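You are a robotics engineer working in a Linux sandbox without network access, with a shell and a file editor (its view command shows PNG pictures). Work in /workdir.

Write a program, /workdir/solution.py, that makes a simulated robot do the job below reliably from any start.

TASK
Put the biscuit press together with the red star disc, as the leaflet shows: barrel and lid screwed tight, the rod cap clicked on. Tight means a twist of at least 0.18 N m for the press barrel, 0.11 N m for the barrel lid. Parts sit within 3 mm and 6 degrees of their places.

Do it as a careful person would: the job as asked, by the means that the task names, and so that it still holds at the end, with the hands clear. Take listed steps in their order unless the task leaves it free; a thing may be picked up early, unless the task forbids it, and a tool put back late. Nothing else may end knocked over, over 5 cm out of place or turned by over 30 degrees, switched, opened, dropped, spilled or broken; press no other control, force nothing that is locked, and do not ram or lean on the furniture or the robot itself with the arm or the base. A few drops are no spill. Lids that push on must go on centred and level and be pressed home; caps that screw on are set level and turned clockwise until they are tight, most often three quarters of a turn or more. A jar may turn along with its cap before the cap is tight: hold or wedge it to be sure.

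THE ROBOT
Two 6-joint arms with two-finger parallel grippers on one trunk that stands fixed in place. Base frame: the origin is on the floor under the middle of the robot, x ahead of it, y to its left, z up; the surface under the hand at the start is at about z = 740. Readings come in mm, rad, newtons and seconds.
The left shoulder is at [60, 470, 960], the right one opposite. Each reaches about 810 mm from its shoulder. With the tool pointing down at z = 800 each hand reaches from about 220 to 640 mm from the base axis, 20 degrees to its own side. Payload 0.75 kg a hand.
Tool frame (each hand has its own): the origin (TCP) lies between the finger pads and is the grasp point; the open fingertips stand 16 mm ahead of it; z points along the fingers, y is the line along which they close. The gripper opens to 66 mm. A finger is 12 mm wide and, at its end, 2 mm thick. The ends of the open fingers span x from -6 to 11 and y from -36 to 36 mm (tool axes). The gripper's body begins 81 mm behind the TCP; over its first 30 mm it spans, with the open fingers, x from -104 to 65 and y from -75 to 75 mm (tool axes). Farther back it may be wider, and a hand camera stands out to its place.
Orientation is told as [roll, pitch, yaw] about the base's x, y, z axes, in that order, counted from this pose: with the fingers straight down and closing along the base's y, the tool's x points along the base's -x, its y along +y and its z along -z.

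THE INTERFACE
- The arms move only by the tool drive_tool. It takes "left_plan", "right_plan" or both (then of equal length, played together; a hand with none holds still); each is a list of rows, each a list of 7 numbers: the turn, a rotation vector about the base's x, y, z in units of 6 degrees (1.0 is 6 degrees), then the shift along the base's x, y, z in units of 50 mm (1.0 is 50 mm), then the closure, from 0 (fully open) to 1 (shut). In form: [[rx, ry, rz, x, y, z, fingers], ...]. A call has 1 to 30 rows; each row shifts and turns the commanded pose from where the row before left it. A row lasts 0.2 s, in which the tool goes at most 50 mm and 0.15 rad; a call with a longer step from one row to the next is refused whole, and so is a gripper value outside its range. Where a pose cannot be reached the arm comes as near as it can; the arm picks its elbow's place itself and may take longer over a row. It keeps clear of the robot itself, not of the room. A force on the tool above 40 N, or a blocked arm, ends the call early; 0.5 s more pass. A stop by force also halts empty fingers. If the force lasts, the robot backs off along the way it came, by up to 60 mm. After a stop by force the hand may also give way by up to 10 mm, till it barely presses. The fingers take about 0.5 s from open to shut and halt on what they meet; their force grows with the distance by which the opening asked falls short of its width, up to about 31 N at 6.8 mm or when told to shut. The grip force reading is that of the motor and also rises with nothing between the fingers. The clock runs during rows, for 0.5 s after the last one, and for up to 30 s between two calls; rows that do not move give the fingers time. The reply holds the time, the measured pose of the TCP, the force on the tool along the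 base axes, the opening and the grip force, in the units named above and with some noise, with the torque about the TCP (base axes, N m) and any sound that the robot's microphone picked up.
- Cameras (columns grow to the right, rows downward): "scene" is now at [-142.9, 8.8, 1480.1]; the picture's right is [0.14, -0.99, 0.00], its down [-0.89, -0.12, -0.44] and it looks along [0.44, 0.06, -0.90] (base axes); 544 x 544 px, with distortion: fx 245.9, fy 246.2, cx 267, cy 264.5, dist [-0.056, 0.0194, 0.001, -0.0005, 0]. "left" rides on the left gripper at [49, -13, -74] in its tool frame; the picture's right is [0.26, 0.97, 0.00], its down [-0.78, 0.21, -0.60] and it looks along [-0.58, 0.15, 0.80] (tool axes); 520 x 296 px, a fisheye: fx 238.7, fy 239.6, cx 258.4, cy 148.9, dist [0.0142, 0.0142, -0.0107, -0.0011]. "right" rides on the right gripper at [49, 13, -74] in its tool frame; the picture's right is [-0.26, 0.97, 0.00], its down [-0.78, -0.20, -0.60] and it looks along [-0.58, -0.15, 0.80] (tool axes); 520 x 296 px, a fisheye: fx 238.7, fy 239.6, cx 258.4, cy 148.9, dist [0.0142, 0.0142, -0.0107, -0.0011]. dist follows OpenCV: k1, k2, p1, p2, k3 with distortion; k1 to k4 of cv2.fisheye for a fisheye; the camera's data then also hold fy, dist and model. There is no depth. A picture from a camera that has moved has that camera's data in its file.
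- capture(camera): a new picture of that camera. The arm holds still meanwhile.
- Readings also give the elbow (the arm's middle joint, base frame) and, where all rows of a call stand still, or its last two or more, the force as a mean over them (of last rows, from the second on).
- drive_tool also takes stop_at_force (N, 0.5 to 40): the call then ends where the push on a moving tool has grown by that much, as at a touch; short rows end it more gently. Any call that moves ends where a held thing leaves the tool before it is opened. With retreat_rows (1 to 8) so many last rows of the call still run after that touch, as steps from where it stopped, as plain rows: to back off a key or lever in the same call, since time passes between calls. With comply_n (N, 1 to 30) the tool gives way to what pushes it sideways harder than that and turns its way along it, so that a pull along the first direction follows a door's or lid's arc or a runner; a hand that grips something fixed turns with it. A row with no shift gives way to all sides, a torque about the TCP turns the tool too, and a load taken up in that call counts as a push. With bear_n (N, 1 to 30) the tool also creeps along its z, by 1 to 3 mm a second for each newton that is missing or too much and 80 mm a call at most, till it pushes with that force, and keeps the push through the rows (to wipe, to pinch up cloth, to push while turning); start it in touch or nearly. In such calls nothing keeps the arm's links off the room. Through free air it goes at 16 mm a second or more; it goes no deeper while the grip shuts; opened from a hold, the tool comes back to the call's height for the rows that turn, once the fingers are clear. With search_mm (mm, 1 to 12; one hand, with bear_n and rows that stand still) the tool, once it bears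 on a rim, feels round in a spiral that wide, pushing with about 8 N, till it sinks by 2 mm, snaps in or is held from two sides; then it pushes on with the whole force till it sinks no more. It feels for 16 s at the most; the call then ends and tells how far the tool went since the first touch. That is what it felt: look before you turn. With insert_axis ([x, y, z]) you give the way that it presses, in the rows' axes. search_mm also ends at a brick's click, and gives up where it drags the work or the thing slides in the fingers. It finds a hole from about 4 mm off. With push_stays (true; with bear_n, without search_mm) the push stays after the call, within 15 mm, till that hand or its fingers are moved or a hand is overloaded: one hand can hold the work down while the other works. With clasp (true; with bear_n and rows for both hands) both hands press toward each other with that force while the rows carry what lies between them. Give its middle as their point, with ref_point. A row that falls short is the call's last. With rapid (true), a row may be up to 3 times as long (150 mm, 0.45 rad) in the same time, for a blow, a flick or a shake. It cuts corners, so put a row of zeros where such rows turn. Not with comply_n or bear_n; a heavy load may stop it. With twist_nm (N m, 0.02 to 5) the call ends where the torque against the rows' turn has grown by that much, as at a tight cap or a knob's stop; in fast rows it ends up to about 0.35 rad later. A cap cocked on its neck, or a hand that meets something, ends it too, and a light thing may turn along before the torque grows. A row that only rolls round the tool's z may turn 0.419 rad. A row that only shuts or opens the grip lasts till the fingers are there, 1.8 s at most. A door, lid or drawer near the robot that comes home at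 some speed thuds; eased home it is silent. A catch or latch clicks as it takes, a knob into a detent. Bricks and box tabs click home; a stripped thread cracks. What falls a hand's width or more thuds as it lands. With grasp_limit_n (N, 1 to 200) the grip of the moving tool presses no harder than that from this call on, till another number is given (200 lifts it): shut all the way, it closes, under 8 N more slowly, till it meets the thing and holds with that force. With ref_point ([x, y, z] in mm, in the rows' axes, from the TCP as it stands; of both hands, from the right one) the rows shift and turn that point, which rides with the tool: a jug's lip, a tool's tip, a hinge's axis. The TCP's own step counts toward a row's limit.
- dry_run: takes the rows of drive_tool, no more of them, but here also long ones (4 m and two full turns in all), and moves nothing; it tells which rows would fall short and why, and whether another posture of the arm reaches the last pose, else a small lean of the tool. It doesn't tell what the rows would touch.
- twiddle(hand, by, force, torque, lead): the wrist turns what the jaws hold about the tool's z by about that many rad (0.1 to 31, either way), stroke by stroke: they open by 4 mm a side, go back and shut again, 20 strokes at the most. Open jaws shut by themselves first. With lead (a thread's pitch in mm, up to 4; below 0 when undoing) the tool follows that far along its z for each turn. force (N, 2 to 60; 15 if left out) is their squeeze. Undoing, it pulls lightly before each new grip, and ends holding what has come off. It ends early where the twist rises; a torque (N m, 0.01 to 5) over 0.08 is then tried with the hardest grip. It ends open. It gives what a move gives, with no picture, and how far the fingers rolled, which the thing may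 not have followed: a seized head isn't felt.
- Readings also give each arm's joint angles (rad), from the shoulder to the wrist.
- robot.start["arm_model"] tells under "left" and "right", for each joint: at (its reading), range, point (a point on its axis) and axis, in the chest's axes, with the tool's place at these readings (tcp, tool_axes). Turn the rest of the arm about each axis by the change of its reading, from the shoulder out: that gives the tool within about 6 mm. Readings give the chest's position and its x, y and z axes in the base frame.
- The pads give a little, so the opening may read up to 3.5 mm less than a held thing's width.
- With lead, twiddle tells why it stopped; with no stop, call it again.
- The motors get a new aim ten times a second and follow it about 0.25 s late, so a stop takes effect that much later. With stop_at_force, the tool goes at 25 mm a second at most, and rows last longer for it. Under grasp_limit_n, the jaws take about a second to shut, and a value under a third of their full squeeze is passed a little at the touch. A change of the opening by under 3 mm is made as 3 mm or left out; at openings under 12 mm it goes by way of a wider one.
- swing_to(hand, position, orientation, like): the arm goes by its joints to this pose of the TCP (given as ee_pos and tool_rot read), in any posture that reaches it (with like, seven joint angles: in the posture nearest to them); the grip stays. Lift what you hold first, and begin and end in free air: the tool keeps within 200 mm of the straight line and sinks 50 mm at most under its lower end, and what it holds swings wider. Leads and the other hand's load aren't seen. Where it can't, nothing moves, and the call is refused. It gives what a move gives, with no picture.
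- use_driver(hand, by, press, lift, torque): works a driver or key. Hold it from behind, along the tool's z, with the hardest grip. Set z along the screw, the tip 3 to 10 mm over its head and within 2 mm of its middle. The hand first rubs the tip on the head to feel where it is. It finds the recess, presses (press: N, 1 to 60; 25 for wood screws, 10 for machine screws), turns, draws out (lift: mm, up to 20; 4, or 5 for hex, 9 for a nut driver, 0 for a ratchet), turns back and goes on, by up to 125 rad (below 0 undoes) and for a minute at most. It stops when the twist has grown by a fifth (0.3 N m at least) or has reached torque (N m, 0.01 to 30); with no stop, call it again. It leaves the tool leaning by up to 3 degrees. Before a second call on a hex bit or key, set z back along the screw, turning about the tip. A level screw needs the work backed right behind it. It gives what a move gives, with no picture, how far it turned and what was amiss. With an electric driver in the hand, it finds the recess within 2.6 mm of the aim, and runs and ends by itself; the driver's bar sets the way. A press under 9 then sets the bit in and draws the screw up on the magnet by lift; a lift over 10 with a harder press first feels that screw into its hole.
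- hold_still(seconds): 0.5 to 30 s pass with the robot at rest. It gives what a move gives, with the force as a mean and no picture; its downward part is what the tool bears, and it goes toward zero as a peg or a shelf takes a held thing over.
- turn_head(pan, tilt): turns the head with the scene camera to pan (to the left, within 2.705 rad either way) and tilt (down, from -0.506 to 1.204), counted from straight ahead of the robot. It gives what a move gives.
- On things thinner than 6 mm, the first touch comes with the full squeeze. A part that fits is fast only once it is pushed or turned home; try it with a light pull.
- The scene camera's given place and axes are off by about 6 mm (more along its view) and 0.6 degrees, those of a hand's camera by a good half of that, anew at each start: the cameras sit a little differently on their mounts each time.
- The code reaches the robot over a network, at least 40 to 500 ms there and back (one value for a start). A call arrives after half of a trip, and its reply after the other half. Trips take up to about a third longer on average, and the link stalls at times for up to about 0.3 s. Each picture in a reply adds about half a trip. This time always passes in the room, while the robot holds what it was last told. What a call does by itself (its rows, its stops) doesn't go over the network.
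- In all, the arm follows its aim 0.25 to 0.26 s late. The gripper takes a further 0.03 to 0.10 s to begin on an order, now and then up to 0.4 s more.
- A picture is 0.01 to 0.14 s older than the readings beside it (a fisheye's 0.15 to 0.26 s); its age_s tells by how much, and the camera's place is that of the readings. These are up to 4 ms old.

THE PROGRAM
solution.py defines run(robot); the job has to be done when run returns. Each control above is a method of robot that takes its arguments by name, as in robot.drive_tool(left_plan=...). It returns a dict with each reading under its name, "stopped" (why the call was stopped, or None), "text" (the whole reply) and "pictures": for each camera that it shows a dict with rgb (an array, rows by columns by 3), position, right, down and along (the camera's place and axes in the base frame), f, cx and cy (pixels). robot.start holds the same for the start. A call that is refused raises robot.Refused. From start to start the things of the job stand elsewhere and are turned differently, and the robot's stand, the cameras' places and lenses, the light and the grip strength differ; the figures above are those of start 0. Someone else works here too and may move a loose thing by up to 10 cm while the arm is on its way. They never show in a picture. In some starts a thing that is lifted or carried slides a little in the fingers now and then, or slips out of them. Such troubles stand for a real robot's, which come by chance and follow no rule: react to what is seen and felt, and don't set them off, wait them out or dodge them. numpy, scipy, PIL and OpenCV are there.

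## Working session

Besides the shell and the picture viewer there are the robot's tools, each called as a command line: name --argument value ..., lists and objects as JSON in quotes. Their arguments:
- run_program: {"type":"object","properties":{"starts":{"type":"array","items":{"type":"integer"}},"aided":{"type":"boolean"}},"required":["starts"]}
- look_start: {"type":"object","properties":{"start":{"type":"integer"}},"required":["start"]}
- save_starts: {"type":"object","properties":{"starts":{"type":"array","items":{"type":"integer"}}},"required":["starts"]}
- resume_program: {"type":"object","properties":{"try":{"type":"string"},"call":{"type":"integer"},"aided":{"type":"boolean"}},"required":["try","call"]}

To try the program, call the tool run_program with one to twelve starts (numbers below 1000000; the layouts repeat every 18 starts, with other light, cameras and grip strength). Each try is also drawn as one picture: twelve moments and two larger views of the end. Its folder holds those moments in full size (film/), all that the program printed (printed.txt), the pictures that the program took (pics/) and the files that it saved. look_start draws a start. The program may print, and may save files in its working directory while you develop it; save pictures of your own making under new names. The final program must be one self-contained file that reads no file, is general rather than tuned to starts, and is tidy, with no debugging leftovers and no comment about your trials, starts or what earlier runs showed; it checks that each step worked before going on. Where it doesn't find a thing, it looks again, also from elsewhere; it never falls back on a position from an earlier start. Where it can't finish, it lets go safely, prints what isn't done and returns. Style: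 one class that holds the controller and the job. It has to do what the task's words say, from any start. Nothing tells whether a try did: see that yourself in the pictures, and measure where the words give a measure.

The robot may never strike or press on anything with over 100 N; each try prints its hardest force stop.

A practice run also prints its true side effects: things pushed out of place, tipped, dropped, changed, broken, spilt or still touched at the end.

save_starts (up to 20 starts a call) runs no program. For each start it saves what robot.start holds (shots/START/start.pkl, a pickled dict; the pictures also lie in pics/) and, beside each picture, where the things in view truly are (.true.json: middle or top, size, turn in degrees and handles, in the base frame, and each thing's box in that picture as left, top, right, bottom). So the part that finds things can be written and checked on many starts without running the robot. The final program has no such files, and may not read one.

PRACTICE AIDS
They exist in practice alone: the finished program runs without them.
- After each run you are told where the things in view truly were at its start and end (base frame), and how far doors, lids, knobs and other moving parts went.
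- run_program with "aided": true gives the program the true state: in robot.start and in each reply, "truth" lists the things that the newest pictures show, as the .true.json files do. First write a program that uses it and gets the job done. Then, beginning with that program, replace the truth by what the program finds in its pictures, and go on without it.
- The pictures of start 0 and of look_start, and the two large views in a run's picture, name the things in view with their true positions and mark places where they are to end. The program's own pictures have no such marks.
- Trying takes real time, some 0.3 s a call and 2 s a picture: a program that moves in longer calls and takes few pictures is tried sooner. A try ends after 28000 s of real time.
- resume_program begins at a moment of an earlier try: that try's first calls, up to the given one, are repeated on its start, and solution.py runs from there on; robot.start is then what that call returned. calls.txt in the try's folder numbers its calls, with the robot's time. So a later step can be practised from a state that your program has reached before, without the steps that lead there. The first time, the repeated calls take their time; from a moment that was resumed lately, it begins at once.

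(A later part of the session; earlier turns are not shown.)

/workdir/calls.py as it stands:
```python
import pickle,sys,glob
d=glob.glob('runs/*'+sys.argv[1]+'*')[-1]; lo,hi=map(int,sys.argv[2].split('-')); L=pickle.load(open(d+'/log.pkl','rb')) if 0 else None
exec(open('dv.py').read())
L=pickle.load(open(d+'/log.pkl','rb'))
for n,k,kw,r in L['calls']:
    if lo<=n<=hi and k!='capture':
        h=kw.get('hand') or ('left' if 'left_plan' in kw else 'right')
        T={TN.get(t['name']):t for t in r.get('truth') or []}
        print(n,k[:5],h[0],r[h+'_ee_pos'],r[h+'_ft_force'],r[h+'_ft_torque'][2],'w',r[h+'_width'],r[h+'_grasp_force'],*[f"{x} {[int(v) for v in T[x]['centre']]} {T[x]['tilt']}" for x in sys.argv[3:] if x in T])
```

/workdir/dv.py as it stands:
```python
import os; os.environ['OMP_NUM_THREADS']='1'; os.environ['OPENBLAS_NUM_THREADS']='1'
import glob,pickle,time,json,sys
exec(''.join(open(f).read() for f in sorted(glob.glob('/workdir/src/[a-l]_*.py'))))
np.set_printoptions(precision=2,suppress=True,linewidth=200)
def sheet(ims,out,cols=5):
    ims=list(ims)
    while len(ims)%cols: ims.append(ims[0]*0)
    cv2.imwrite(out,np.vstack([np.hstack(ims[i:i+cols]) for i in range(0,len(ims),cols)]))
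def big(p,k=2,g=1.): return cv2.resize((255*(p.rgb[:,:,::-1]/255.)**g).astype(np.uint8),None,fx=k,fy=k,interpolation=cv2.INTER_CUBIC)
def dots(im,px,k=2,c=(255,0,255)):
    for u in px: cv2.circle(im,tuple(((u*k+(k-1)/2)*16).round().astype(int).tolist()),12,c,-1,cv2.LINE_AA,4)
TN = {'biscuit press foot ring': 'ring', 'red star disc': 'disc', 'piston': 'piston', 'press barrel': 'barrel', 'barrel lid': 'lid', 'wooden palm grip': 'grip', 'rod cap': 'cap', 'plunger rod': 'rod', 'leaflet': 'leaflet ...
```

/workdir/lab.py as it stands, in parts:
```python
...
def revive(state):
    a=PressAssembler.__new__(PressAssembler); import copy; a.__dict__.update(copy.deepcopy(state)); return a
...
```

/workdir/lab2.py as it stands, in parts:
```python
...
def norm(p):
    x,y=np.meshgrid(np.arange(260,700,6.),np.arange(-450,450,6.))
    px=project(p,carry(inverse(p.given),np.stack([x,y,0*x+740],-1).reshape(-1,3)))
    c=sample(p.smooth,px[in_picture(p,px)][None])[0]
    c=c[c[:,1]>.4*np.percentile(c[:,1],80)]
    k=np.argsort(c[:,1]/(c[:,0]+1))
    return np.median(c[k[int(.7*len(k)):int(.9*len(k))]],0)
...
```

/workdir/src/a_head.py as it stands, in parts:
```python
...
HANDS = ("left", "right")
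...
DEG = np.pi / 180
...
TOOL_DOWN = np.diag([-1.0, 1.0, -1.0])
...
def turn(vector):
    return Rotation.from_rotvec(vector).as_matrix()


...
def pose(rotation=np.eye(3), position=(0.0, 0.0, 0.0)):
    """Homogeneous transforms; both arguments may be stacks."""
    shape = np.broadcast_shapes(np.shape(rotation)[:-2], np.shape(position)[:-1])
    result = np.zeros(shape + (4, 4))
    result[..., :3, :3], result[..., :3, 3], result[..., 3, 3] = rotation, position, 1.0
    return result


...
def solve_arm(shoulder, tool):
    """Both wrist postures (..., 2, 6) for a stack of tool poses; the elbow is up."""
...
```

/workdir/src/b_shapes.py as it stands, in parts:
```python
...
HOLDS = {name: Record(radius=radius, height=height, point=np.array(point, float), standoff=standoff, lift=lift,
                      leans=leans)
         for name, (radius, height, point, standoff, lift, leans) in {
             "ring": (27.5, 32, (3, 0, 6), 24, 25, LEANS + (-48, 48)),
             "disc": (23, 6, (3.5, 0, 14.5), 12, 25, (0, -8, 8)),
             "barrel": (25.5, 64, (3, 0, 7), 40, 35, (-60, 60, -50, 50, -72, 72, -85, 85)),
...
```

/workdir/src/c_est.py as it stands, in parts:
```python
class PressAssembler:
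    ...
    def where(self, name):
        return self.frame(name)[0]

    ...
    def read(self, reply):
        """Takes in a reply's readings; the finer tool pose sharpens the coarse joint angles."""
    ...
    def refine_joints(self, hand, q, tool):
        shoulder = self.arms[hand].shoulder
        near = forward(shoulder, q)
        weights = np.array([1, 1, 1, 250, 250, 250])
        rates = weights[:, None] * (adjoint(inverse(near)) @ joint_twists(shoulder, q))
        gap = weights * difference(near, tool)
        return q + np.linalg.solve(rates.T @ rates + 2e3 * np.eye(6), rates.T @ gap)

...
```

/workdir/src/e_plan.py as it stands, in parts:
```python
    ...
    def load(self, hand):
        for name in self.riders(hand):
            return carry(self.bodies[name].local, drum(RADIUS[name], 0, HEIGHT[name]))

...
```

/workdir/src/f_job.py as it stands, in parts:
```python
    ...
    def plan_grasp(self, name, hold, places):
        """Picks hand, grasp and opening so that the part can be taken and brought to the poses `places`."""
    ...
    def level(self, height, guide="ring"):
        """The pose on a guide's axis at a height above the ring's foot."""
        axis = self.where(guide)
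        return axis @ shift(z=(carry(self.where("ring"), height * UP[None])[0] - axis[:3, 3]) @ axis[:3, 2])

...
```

```bash
cd /workdir && python3 trims2.py 016 018; cat > trims3.py <<'EOF'
# commanded against achieved joint steps of small free moves
exec(open('lab.py').read().split("if __name__")[0])
np.set_printoptions(precision=1,suppress=True,linewidth=200,formatter={'float':'{:5.1f}'.format})
rows=[]
for d in sorted(sum([glob.glob('runs/'+x+'*') for x in sys.argv[1].split(',')],[])):
  L=pickle.load(open(d+'/log.pkl','rb')); a=revive(L['end']); cmd={}; last={}
  for n,k,kw,r in L['calls']:
    if k=='swing_to':
        cmd[kw['hand']]=pose(Rotation.from_euler('xyz',kw['orientation']).as_matrix()@TOOL_DOWN,kw['position']); last.pop(kw['hand'],0)
    if k!='drive_tool': continue
    if r['stopped']: break
    for h in HANDS:
        if h+'_plan' not in kw or h not in cmd: continue
        arm=a.arms[h]; q=np.delete(r[h+'_joint angles'],2)*arm.signs
        tool=pose(Rotation.from_euler('xyz',r[h+'_tool_rot']).as_matrix()@TOOL_DOWN,r[h+'_ee_pos'])
        q=a.refine_joints(h,q,tool); aims=[]
        for row in kw[h+'_plan']:
            cmd[h]=pose(turn(np.array(row[:3])*6*DEG)@cmd[h][:3,:3],cmd[h][:3,3]+50*np.array(row[3:6]))
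            both=solve_arm(arm.shoulder,cmd[h]); both+=2*np.pi*np.round((q-both)/2/np.pi); aims.append(both[np.abs(both-q).sum(1).argmin()])
        if h in last and len(aims)==5:
            q0,a0=last[h]; want=aims[1]-aims[0]
            if np.abs(want).max()<.03 and np.abs(aims[-1]-aims[-2]).max()>1e-4:
                rows.append((want,q-q0))
                if len(sys.argv)>2 and int(sys.argv[2])<=n<=int(sys.argv[3]): print(n,h[0],'want',want*1e3,'got',(q-q0)*1e3,'lag',(aims[-2]-q)*1e3)
        last[h]=(q,aims[-1])
W,G=np.array(rows).transpose(1,0,2)*1e3
for j in range(6):
    out=[]
    for lo,hi in((0,.01),(.01,2),(2,4),(4,8),(8,30)):
        m=(np.abs(W[:,j])>=lo)&(np.abs(W[:,j])<hi); s=np.where(W[m,j]<-1e-3,-1,1)
        e=(G[m,j]-W[m,j])*s; out.append('%3d %5.1f±%.1f'%(m.sum(),np.mean(e),e.std()))
    print(j,' | '.join(out))
EOF
python3 trims3.py 016,018; python3 trims3.py 018_start45 221 231 | head -10
```

```text
0 87 band model 1.7 eff 2.0 sd 1.0 | small 55: 2.0 sd 0.9 | same way 96 1.9183161616627113
1 189 band model 21.9 eff 21.4 sd 2.2 | small 57: 22.0 sd 2.3 | same way 240 4.315017402628441
[  0.8   2.8]
2 150 band model 6.5 eff 6.2 sd 2.8 | small 12: 6.5 sd 2.6 | same way 118 5.860499211996233
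3 392 band model 2.8 eff 1.6 sd 1.7 | small 308: 1.5 sd 1.5 | same way 224 4.01837737685436
4 466 band model 4.0 eff 2.6 sd 2.0 | small 273: 2.2 sd 1.8 | same way 304 4.222946994091195
5 185 band model 1.7 eff 0.8 sd 2.3 | small 89: 0.0 sd 1.8 | same way 168 4.844875559790989
0 549  -0.0±0.6 |  93  -0.4±1.2 |  42  -0.9±1.4 |  15  -2.2±1.6 |   3  -1.1±0.8
1 474  -0.3±0.6 |  11   2.3±5.4 |  26   0.3±2.8 | 144   0.2±4.6 |  47   0.3±6.1
2 679  -0.1±2.7 |   3   2.6±3.4 |   4   2.1±4.6 |  10   3.1±7.0 |   6   1.2±2.1
3 108  -0.2±2.3 | 149   0.6±2.4 | 214   0.8±2.8 | 165   0.7±3.3 |  66   0.4±4.6
4  79  -0.7±2.5 | 125   1.1±4.0 | 189   1.6±4.0 | 237   1.2±4.1 |  72   0.6±4.0
5 526  -0.1±2.7 |  52   0.3±2.3 |  51  -0.0±2.7 |  40  -0.8±3.6 |  33  -2.3±4.2
222 l want [  0.0   0.0   0.0   4.2  -4.3   0.0] got [  0.7   0.0  -1.6   4.5  -7.4  -2.8] lag [  0.2 -23.4 -12.8   7.3   4.3   5.8]
223 l want [  0.0  -0.0   0.0  -2.1   4.7  -0.0] got [  0.1  -0.5   0.4  -3.4   8.8   4.0] lag [ -0.6 -23.8 -11.5   3.2   6.4   3.5]
224 l want [  0.0   0.0   0.0   1.2  -4.6   0.0] got [ -0.2   0.4  -0.2   2.9  -7.8  -2.2] lag [  0.3 -24.1 -12.9   6.2   4.0   4.7]
225 l want [  0.0   0.0  -0.0  -1.4   3.4   0.0] got [  0.5  -0.0   3.7  -3.4   2.7   4.0] lag [ -0.2 -24.6 -16.2   3.7  10.9   2.4]
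226 l want [  0.0  -0.0   0.0   1.3  -3.9   0.0] got [  0.6  -1.2  -0.0   1.5  -5.6  -0.1] lag [ -1.0 -23.0 -16.3   7.9   4.2   1.8]
229 l want [  0.0   0.0   0.0  -4.7 -15.2   0.0] got [  0.2  -0.8   2.5  -3.7 -14.7  -0.4] lag [ -0.6 -22.2 -16.6   2.3   3.3   3.9]
230 l want [  0.0  -0.0   0.0  -1.5  -4.1  -0.0] got [  0.3   0.1  -1.4  -0.8   0.4  -1.0] lag [ -0.9 -22.8 -16.8   1.7  -1.4   4.3]
231 l want [  0.0   0.0   0.0  -1.6  -3.2   0.0] got [ -0.0   0.5  -1.7  -0.9   0.8   0.5] lag [ -0.1 -24.7 -12.7   1.1  -5.3   4.0]
0  76   0.0±0.5 |   7  -0.2±1.3 |   5  -0.4±1.5 |   2  -0.8±1.7 |   0   nan±nan
1  71  -0.2±0.7 |   2  -0.2±3.0 |   2  -2.8±0.3 |  13  -0.9±2.5 |   2   0.2±3.8
numpy/_core/fromnumeric.py:3860: RuntimeWarning: Mean of empty slice.
  return _methods._mean(a, axis=axis, dtype=dtype,
numpy/_core/_methods.py:144: RuntimeWarning: invalid value encountered in scalar divide
  ret = ret.dtype.type(ret / rcount)
numpy/_core/_methods.py:222: RuntimeWarning: Degrees of freedom <= 0 for slice
  ret = _var(a, axis=axis, dtype=dtype, out=out, ddof=ddof,
numpy/_core/_methods.py:180: RuntimeWarning: invalid value encountered in divide
  arrmean = um.true_divide(arrmean, div, out=arrmean,
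numpy/_core/_methods.py:214: RuntimeWarning: invalid value encountered in scalar divide
  ret = ret.dtype.type(ret / rcount)
```

```bash
cd /workdir && cat > events.py <<'EOF'
# moves of things far from both hands, and stops
exec(open('dv.py').read())
for d in sorted(sum([glob.glob('runs/'+x+'*') for x in sys.argv[1].split(',')],[])):
  try: L=pickle.load(open(d+'/log.pkl','rb'))
  except Exception: continue
  if 'calls' not in L: continue
  last={}; out=[]; pr=None
  for n,k,kw,r in L['calls']:
    if r.get('stopped'): out.append(f"#{n} STOP {r['stopped'][:70]}")
    for t in r.get('truth') or []:
        m=TN.get(t['name'])
        if not m: continue
        c=np.array(t['centre'])
        if m in last and np.linalg.norm(c-last[m][0])>12:
            held=any(np.linalg.norm(np.array(x[h+'_ee_pos'])-cc)<95 and x[h+'_grasp_force']>10 for x,cc in((r,c),(last[m][1],last[m][0])) for h in HANDS)
            if not held: out.append(f"#{n} t{r['time']:.0f} {m} {last[m][0]}->{c} tilt {last[m][2]}->{t['tilt']} hand {min(np.linalg.norm(np.array(r[h+'_ee_pos'])-last[m][0]) for h in HANDS):.0f}")
        last[m]=(c,r,t['tilt'])
  print(d[5:],*out[:6],sep='\n    ')
EOF
python3 events.py 008,009,010,011,016,018 | grep -B1 '^  ' | grep -v '^--' | cut -c1-140
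```

```text
Traceback (most recent call last):
  File "/workdir/events.py", line 15, in <module>
    held=any(np.linalg.norm(np.array(x[h+'_ee_pos'])-cc)<95 and x[h+'_grasp_force']>10 for x,cc in((r,c),(last[m][1],last[m][0])) for h in HANDS)
  File "/workdir/events.py", line 15, in <genexpr>
    held=any(np.linalg.norm(np.array(x[h+'_ee_pos'])-cc)<95 and x[h+'_grasp_force']>10 for x,cc in((r,c),(last[m][1],last[m][0])) for h in HANDS)
                                     ~^^^^^^^^^^^^^
KeyError: 'left_ee_pos'
```

```bash
cd /workdir && sed -i "s/    if r.get('stopped'): out/    if 'left_ee_pos' not in r: continue\n    if r.get('stopped'): out/" events.py; python3 events.py 008,009,010,011,016,018 | cut -c1-140 | tr '\n' '~' | sed 's/~0/\n0/g' | tr '~' '\n'
```

```text
008_start18
008_start19
008_start20
008_start21
008_start22
008_start23
008_start24
008_start25
008_start26
009_start27
009_start28
009_start29
009_start30
009_start31
009_start32
009_start33
009_start34
009_start35
010_start37
    #85 t206 barrel [564. 334. 772.]->[673. 334. 765.] tilt 79->87 hand 58
010_start39
010_start48
011_start39
011_start41
011_start48
    #187 t368 cap [ 321. -154.  756.]->[ 316. -166.  756.] tilt 0->0 hand 175
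016_start39
    #78 t170 barrel [483. 379. 765.]->[549. 463. 765.] tilt 90->87 hand 97
016_start41
    #291 t585 ring [310.  -7. 761.]->[312. -21. 760.] tilt 1->0 hand 140
    #291 t585 disc [310.  -6. 765.]->[312. -21. 764.] tilt 1->0 hand 137
016_start48
    #79 STOP stopped in row 8 (left hand): the held thing left the tool; the comman
018_start36
018_start39
    #306 STOP stopped in row 7 (right hand): the force on the tool passed its limit 
    #335 t675 rod [301.   3. 944.]->[290.  25. 922.] tilt 2->22 hand 75
018_start40
018_start41
    #262 t555 piston [310. -17. 820.]->[310. -17. 807.] tilt 0->0 hand 108
018_start43
018_start45
    #293 t597 piston [308.  12. 833.]->[308.  12. 819.] tilt 1->0 hand 95
```

```bash
cd /workdir && python3 calls.py 016_start48 66-82 barrel | cut -c1-140; python3 calls.py 016_start39 72-80 barrel | cut -c1-140; python3 calls.py 018_start39 72-82 barrel | cut -c1-140; grep -c 'barrel!' runs/01[18]_start39/log.txt
```

```text
66 drive l [308.3, 9.6, 844.2] [0.8, 0.1, -0.4] -0.01 w 53.4 0.1 barrel [386, 281, 773] 87
68 drive l [308.1, 9.7, 844.4] [1.0, -2.0, 0.1] 0.02 w 66.0 0.2 barrel [386, 281, 773] 87
69 drive l [335.6, 260.9, 837.9] [1.5, -3.1, -2.1] 0.09 w 66.0 0.0 barrel [386, 281, 773] 87
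70 drive l [335.3, 262.0, 838.0] [-1.4, 1.5, -0.6] -0.06 w 66.0 0.0 barrel [386, 281, 773] 87
72 drive l [350.6, 268.2, 814.0] [0.9, -0.4, -0.8] 0.06 w 66.0 0.0 barrel [386, 281, 773] 87
74 drive l [367.3, 278.4, 781.5] [-0.5, 0.9, -0.3] -0.02 w 66.0 0.0 barrel [386, 281, 773] 87
76 drive l [368.5, 279.4, 780.5] [-0.1, 0.1, 0.2] 0.02 w 66.0 0.0 barrel [386, 281, 773] 87
77 drive l [367.9, 280.3, 780.6] [-0.6, -0.4, 0.2] 0.08 w 66.0 0.0 barrel [386, 281, 773] 87
78 drive l [368.1, 279.9, 780.7] [0.5, 1.2, -0.2] 0.04 w 48.8 22.1 barrel [387, 282, 773] 87
79 drive l [369.1, 279.0, 815.3] [0.6, -0.4, -1.8] -0.04 w 0.0 17.1 barrel [384, 302, 773] 88
80 drive l [369.2, 278.9, 815.5] [-1.1, 1.4, -0.3] -0.09 w 0.0 17.4 barrel [385, 354, 773] 87
81 drive l [369.2, 278.8, 815.5] [-1.1, -0.3, -0.2] -0.08 w 10.0 0.1 barrel [385, 356, 773] 87
82 drive l [348.5, 268.8, 852.9] [-0.5, -0.1, -0.5] -0.01 w 10.0 0.0 barrel [385, 356, 773] 87
72 drive l [311.3, -3.8, 844.4] [0.2, -1.0, 0.3] 0.0 w 53.0 0.1 barrel [483, 379, 765] 90
74 drive l [311.4, -3.7, 844.5] [-0.3, -0.7, -0.3] 0.0 w 66.0 0.0 barrel [483, 379, 765] 90
75 drive l [294.9, 24.1, 933.1] [1.6, -2.9, 0.1] -0.04 w 66.0 0.1 barrel [483, 379, 765] 90
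76 drive l [450.8, 414.4, 943.7] [4.0, 0.7, -0.8] -0.04 w 66.0 0.1 barrel [483, 379, 765] 90
77 drive l [447.4, 427.5, 943.9] [0.5, 0.4, 0.9] 0.01 w 66.0 0.0 barrel [483, 379, 765] 90
78 drive l [476.5, 426.6, 849.8] [0.9, 0.7, -0.4] -0.03 w 66.0 0.0 barrel [549, 463, 765] 87
80 drive l [358.6, 403.9, 907.2] [2.9, 0.7, 0.0] -0.01 w 66.0 0.0 barrel [549, 463, 765] 87
72 drive l [308.5, 1.4, 802.7] [1.0, -2.9, -1.0] -0.03 w 43.2 31.0 barrel [483, 379, 765] 90
73 drive l [308.6, 1.4, 808.0] [-0.7, 0.5, 0.3] -0.02 w 43.2 30.5 barrel [483, 379, 765] 90
76 drive l [307.4, 0.7, 808.5] [-0.8, -1.5, -1.3] 0.02 w 43.2 31.0 barrel [483, 379, 765] 90
77 drive l [308.9, 1.6, 808.4] [1.6, -2.7, -0.3] -0.02 w 43.2 30.9 barrel [483, 379, 765] 90
78 drive l [307.8, 3.1, 802.5] [-0.2, 0.9, 2.9] -0.03 w 43.2 30.5 barrel [483, 379, 765] 90
79 drive l [308.2, 2.6, 801.2] [0.6, -1.1, 2.0] 0.01 w 43.2 31.1 barrel [483, 379, 765] 90
80 drive l [308.2, 2.7, 801.3] [-0.5, 2.3, 0.8] 0.02 w 43.2 30.7 barrel [483, 379, 765] 90
81 drive l [308.6, 2.1, 801.4] [1.2, -1.3, 0.4] 0.01 w 53.2 0.0 barrel [483, 379, 765] 90
82 drive l [307.8, 1.2, 847.4] [1.9, -3.5, -0.3] 0.02 w 53.2 0.1 barrel [483, 379, 765] 90
runs/011_start39/log.txt:0
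runs/018_start39/log.txt:24
```

```bash
cd /workdir && cat plans.py; cat > dbg2.py <<'EOF'
exec(open('lab.py').read().split("if __name__")[0])
d=glob.glob('runs/*'+sys.argv[1]+'*')[-1]; name=sys.argv[2]; L=pickle.load(open(d+'/log.pkl','rb')); a=revive(L['end']); a.bare_table,a.open_ground,a.fixtures=L['maps']
print(a.where(name)[:3,2:].T, a.fixtures[0][[0,23,-24,-1]])
for pl in ([],[a.level(146),a.level(102)]):
    t=time.time(); p=a.plan_grasp(name,HOLDS[name],pl); print(p.cost,p.hand,p.lean/DEG,time.time()-t)
EOF
python3 dbg2.py 018_start36 piston; python3 dbg2.py 018_start43 barrel; grep -h 'piston' runs/018_start36/log.txt | head; python3 - <<'EOF'
import cv2,numpy as np
a=[cv2.resize(cv2.imread(f'/workdir/shots/{s}/pics/000_scene.png')[90:290,130:400],None,fx=2.3,fy=2.3,interpolation=cv2.INTER_CUBIC) for s in (0,7,6,16)]
cv2.imwrite('/workdir/v/m.png',np.vstack([np.hstack(a[:2]),np.hstack(a[2:])]))
EOF
```

```text
exec(open('lab.py').read().split("if __name__")[0])
for k in range(int(sys.argv[1]),18,2):
    a=revive(pickle.load(open(f'v/surv{k}.pkl','rb'))); t0=time.time()
    reach = np.max([np.linalg.norm((GROUND - arm.shoulder)[..., :2], axis=-1) for arm in a.arms.values()], 0)
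    site=a.free_spot(42,reach,['ring']); line=f'{k} {site[:2]}'
    for n,m,s in (('ring',10,0),('disc',40,37),('barrel',40,26),('piston',126,100),('rod',126,36),('lid',195,110),('grip',195,161),('cap',195,185)):
        p=a.plan_grasp(n,HOLDS[n],[shift(*site+(m+20)*UP),shift(*site+s*UP)])
        line+=f" | {n[:4]} {p.hand[0]} {p.cost:.1f} {p.lean/DEG:.0f}"+('n' if p.width==2*HOLDS[n].radius+9 else '')
        if n=='ring': a.put(n,None,shift(*site),[1]*6)
        else:
            if n=='rod': a.attach('socket',None)
            a.put(n,'ring',shift(z=s),[1]*6)
    print(line,round(time.time()-t0))
[[  0.1   -0.99  -0.1 ]
 [798.4  304.09 769.54]] [[ 520.   -142.    740.  ]
 [ 520.    134.    740.  ]
 [ 616.46    2.   1005.  ]
 [ 616.46  278.   1005.  ]]
inf left 0.0 0.01829671859741211
inf left 0.0 0.35951995849609375
[[ -0.01  -1.     0.01]
 [489.54 280.7  770.24]] [[ 502.   -202.    740.  ]
 [ 502.     74.    740.  ]
 [ 598.46  -58.   1005.  ]
 [ 598.46  218.   1005.  ]]
inf left -59.99999999999999 0.06857013702392578
inf left -59.99999999999999 0.3441791534423828
#5 t8 detected piston 0.30 [754.3 335.5 768.9] tilt 95
#6 t22 l disc 0.76/71 d0.0,0.0 s0 | blue disc 0.77/74 d0.0,0.0 s0 | yellow disc 0.68/73 d0.0,0.0 s0 | piston 0.41/56 d0.0,0.0 s0 | grip 0.47/110 d0.0,0.0 s0 | cap 0.68/43 d0.0,0.0 s0
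#11 t44     piston est [767.1 304.2 767. ] tilt 95.5 rel [396.8 221.2  27.1] true ([470.0, 222.0, 765.0], 22, -105.0)
#188 t426 plan piston left cost inf lean 0 w 42 [-0.5  1.6  0.2  1.5  2.2 -0.2]
  File "solution.py", line 1550, in fit_piston
    hand = self.bring("piston", "barrel", 128, 102)
<run_path>.Setback: the piston can't be taken as it lies
```

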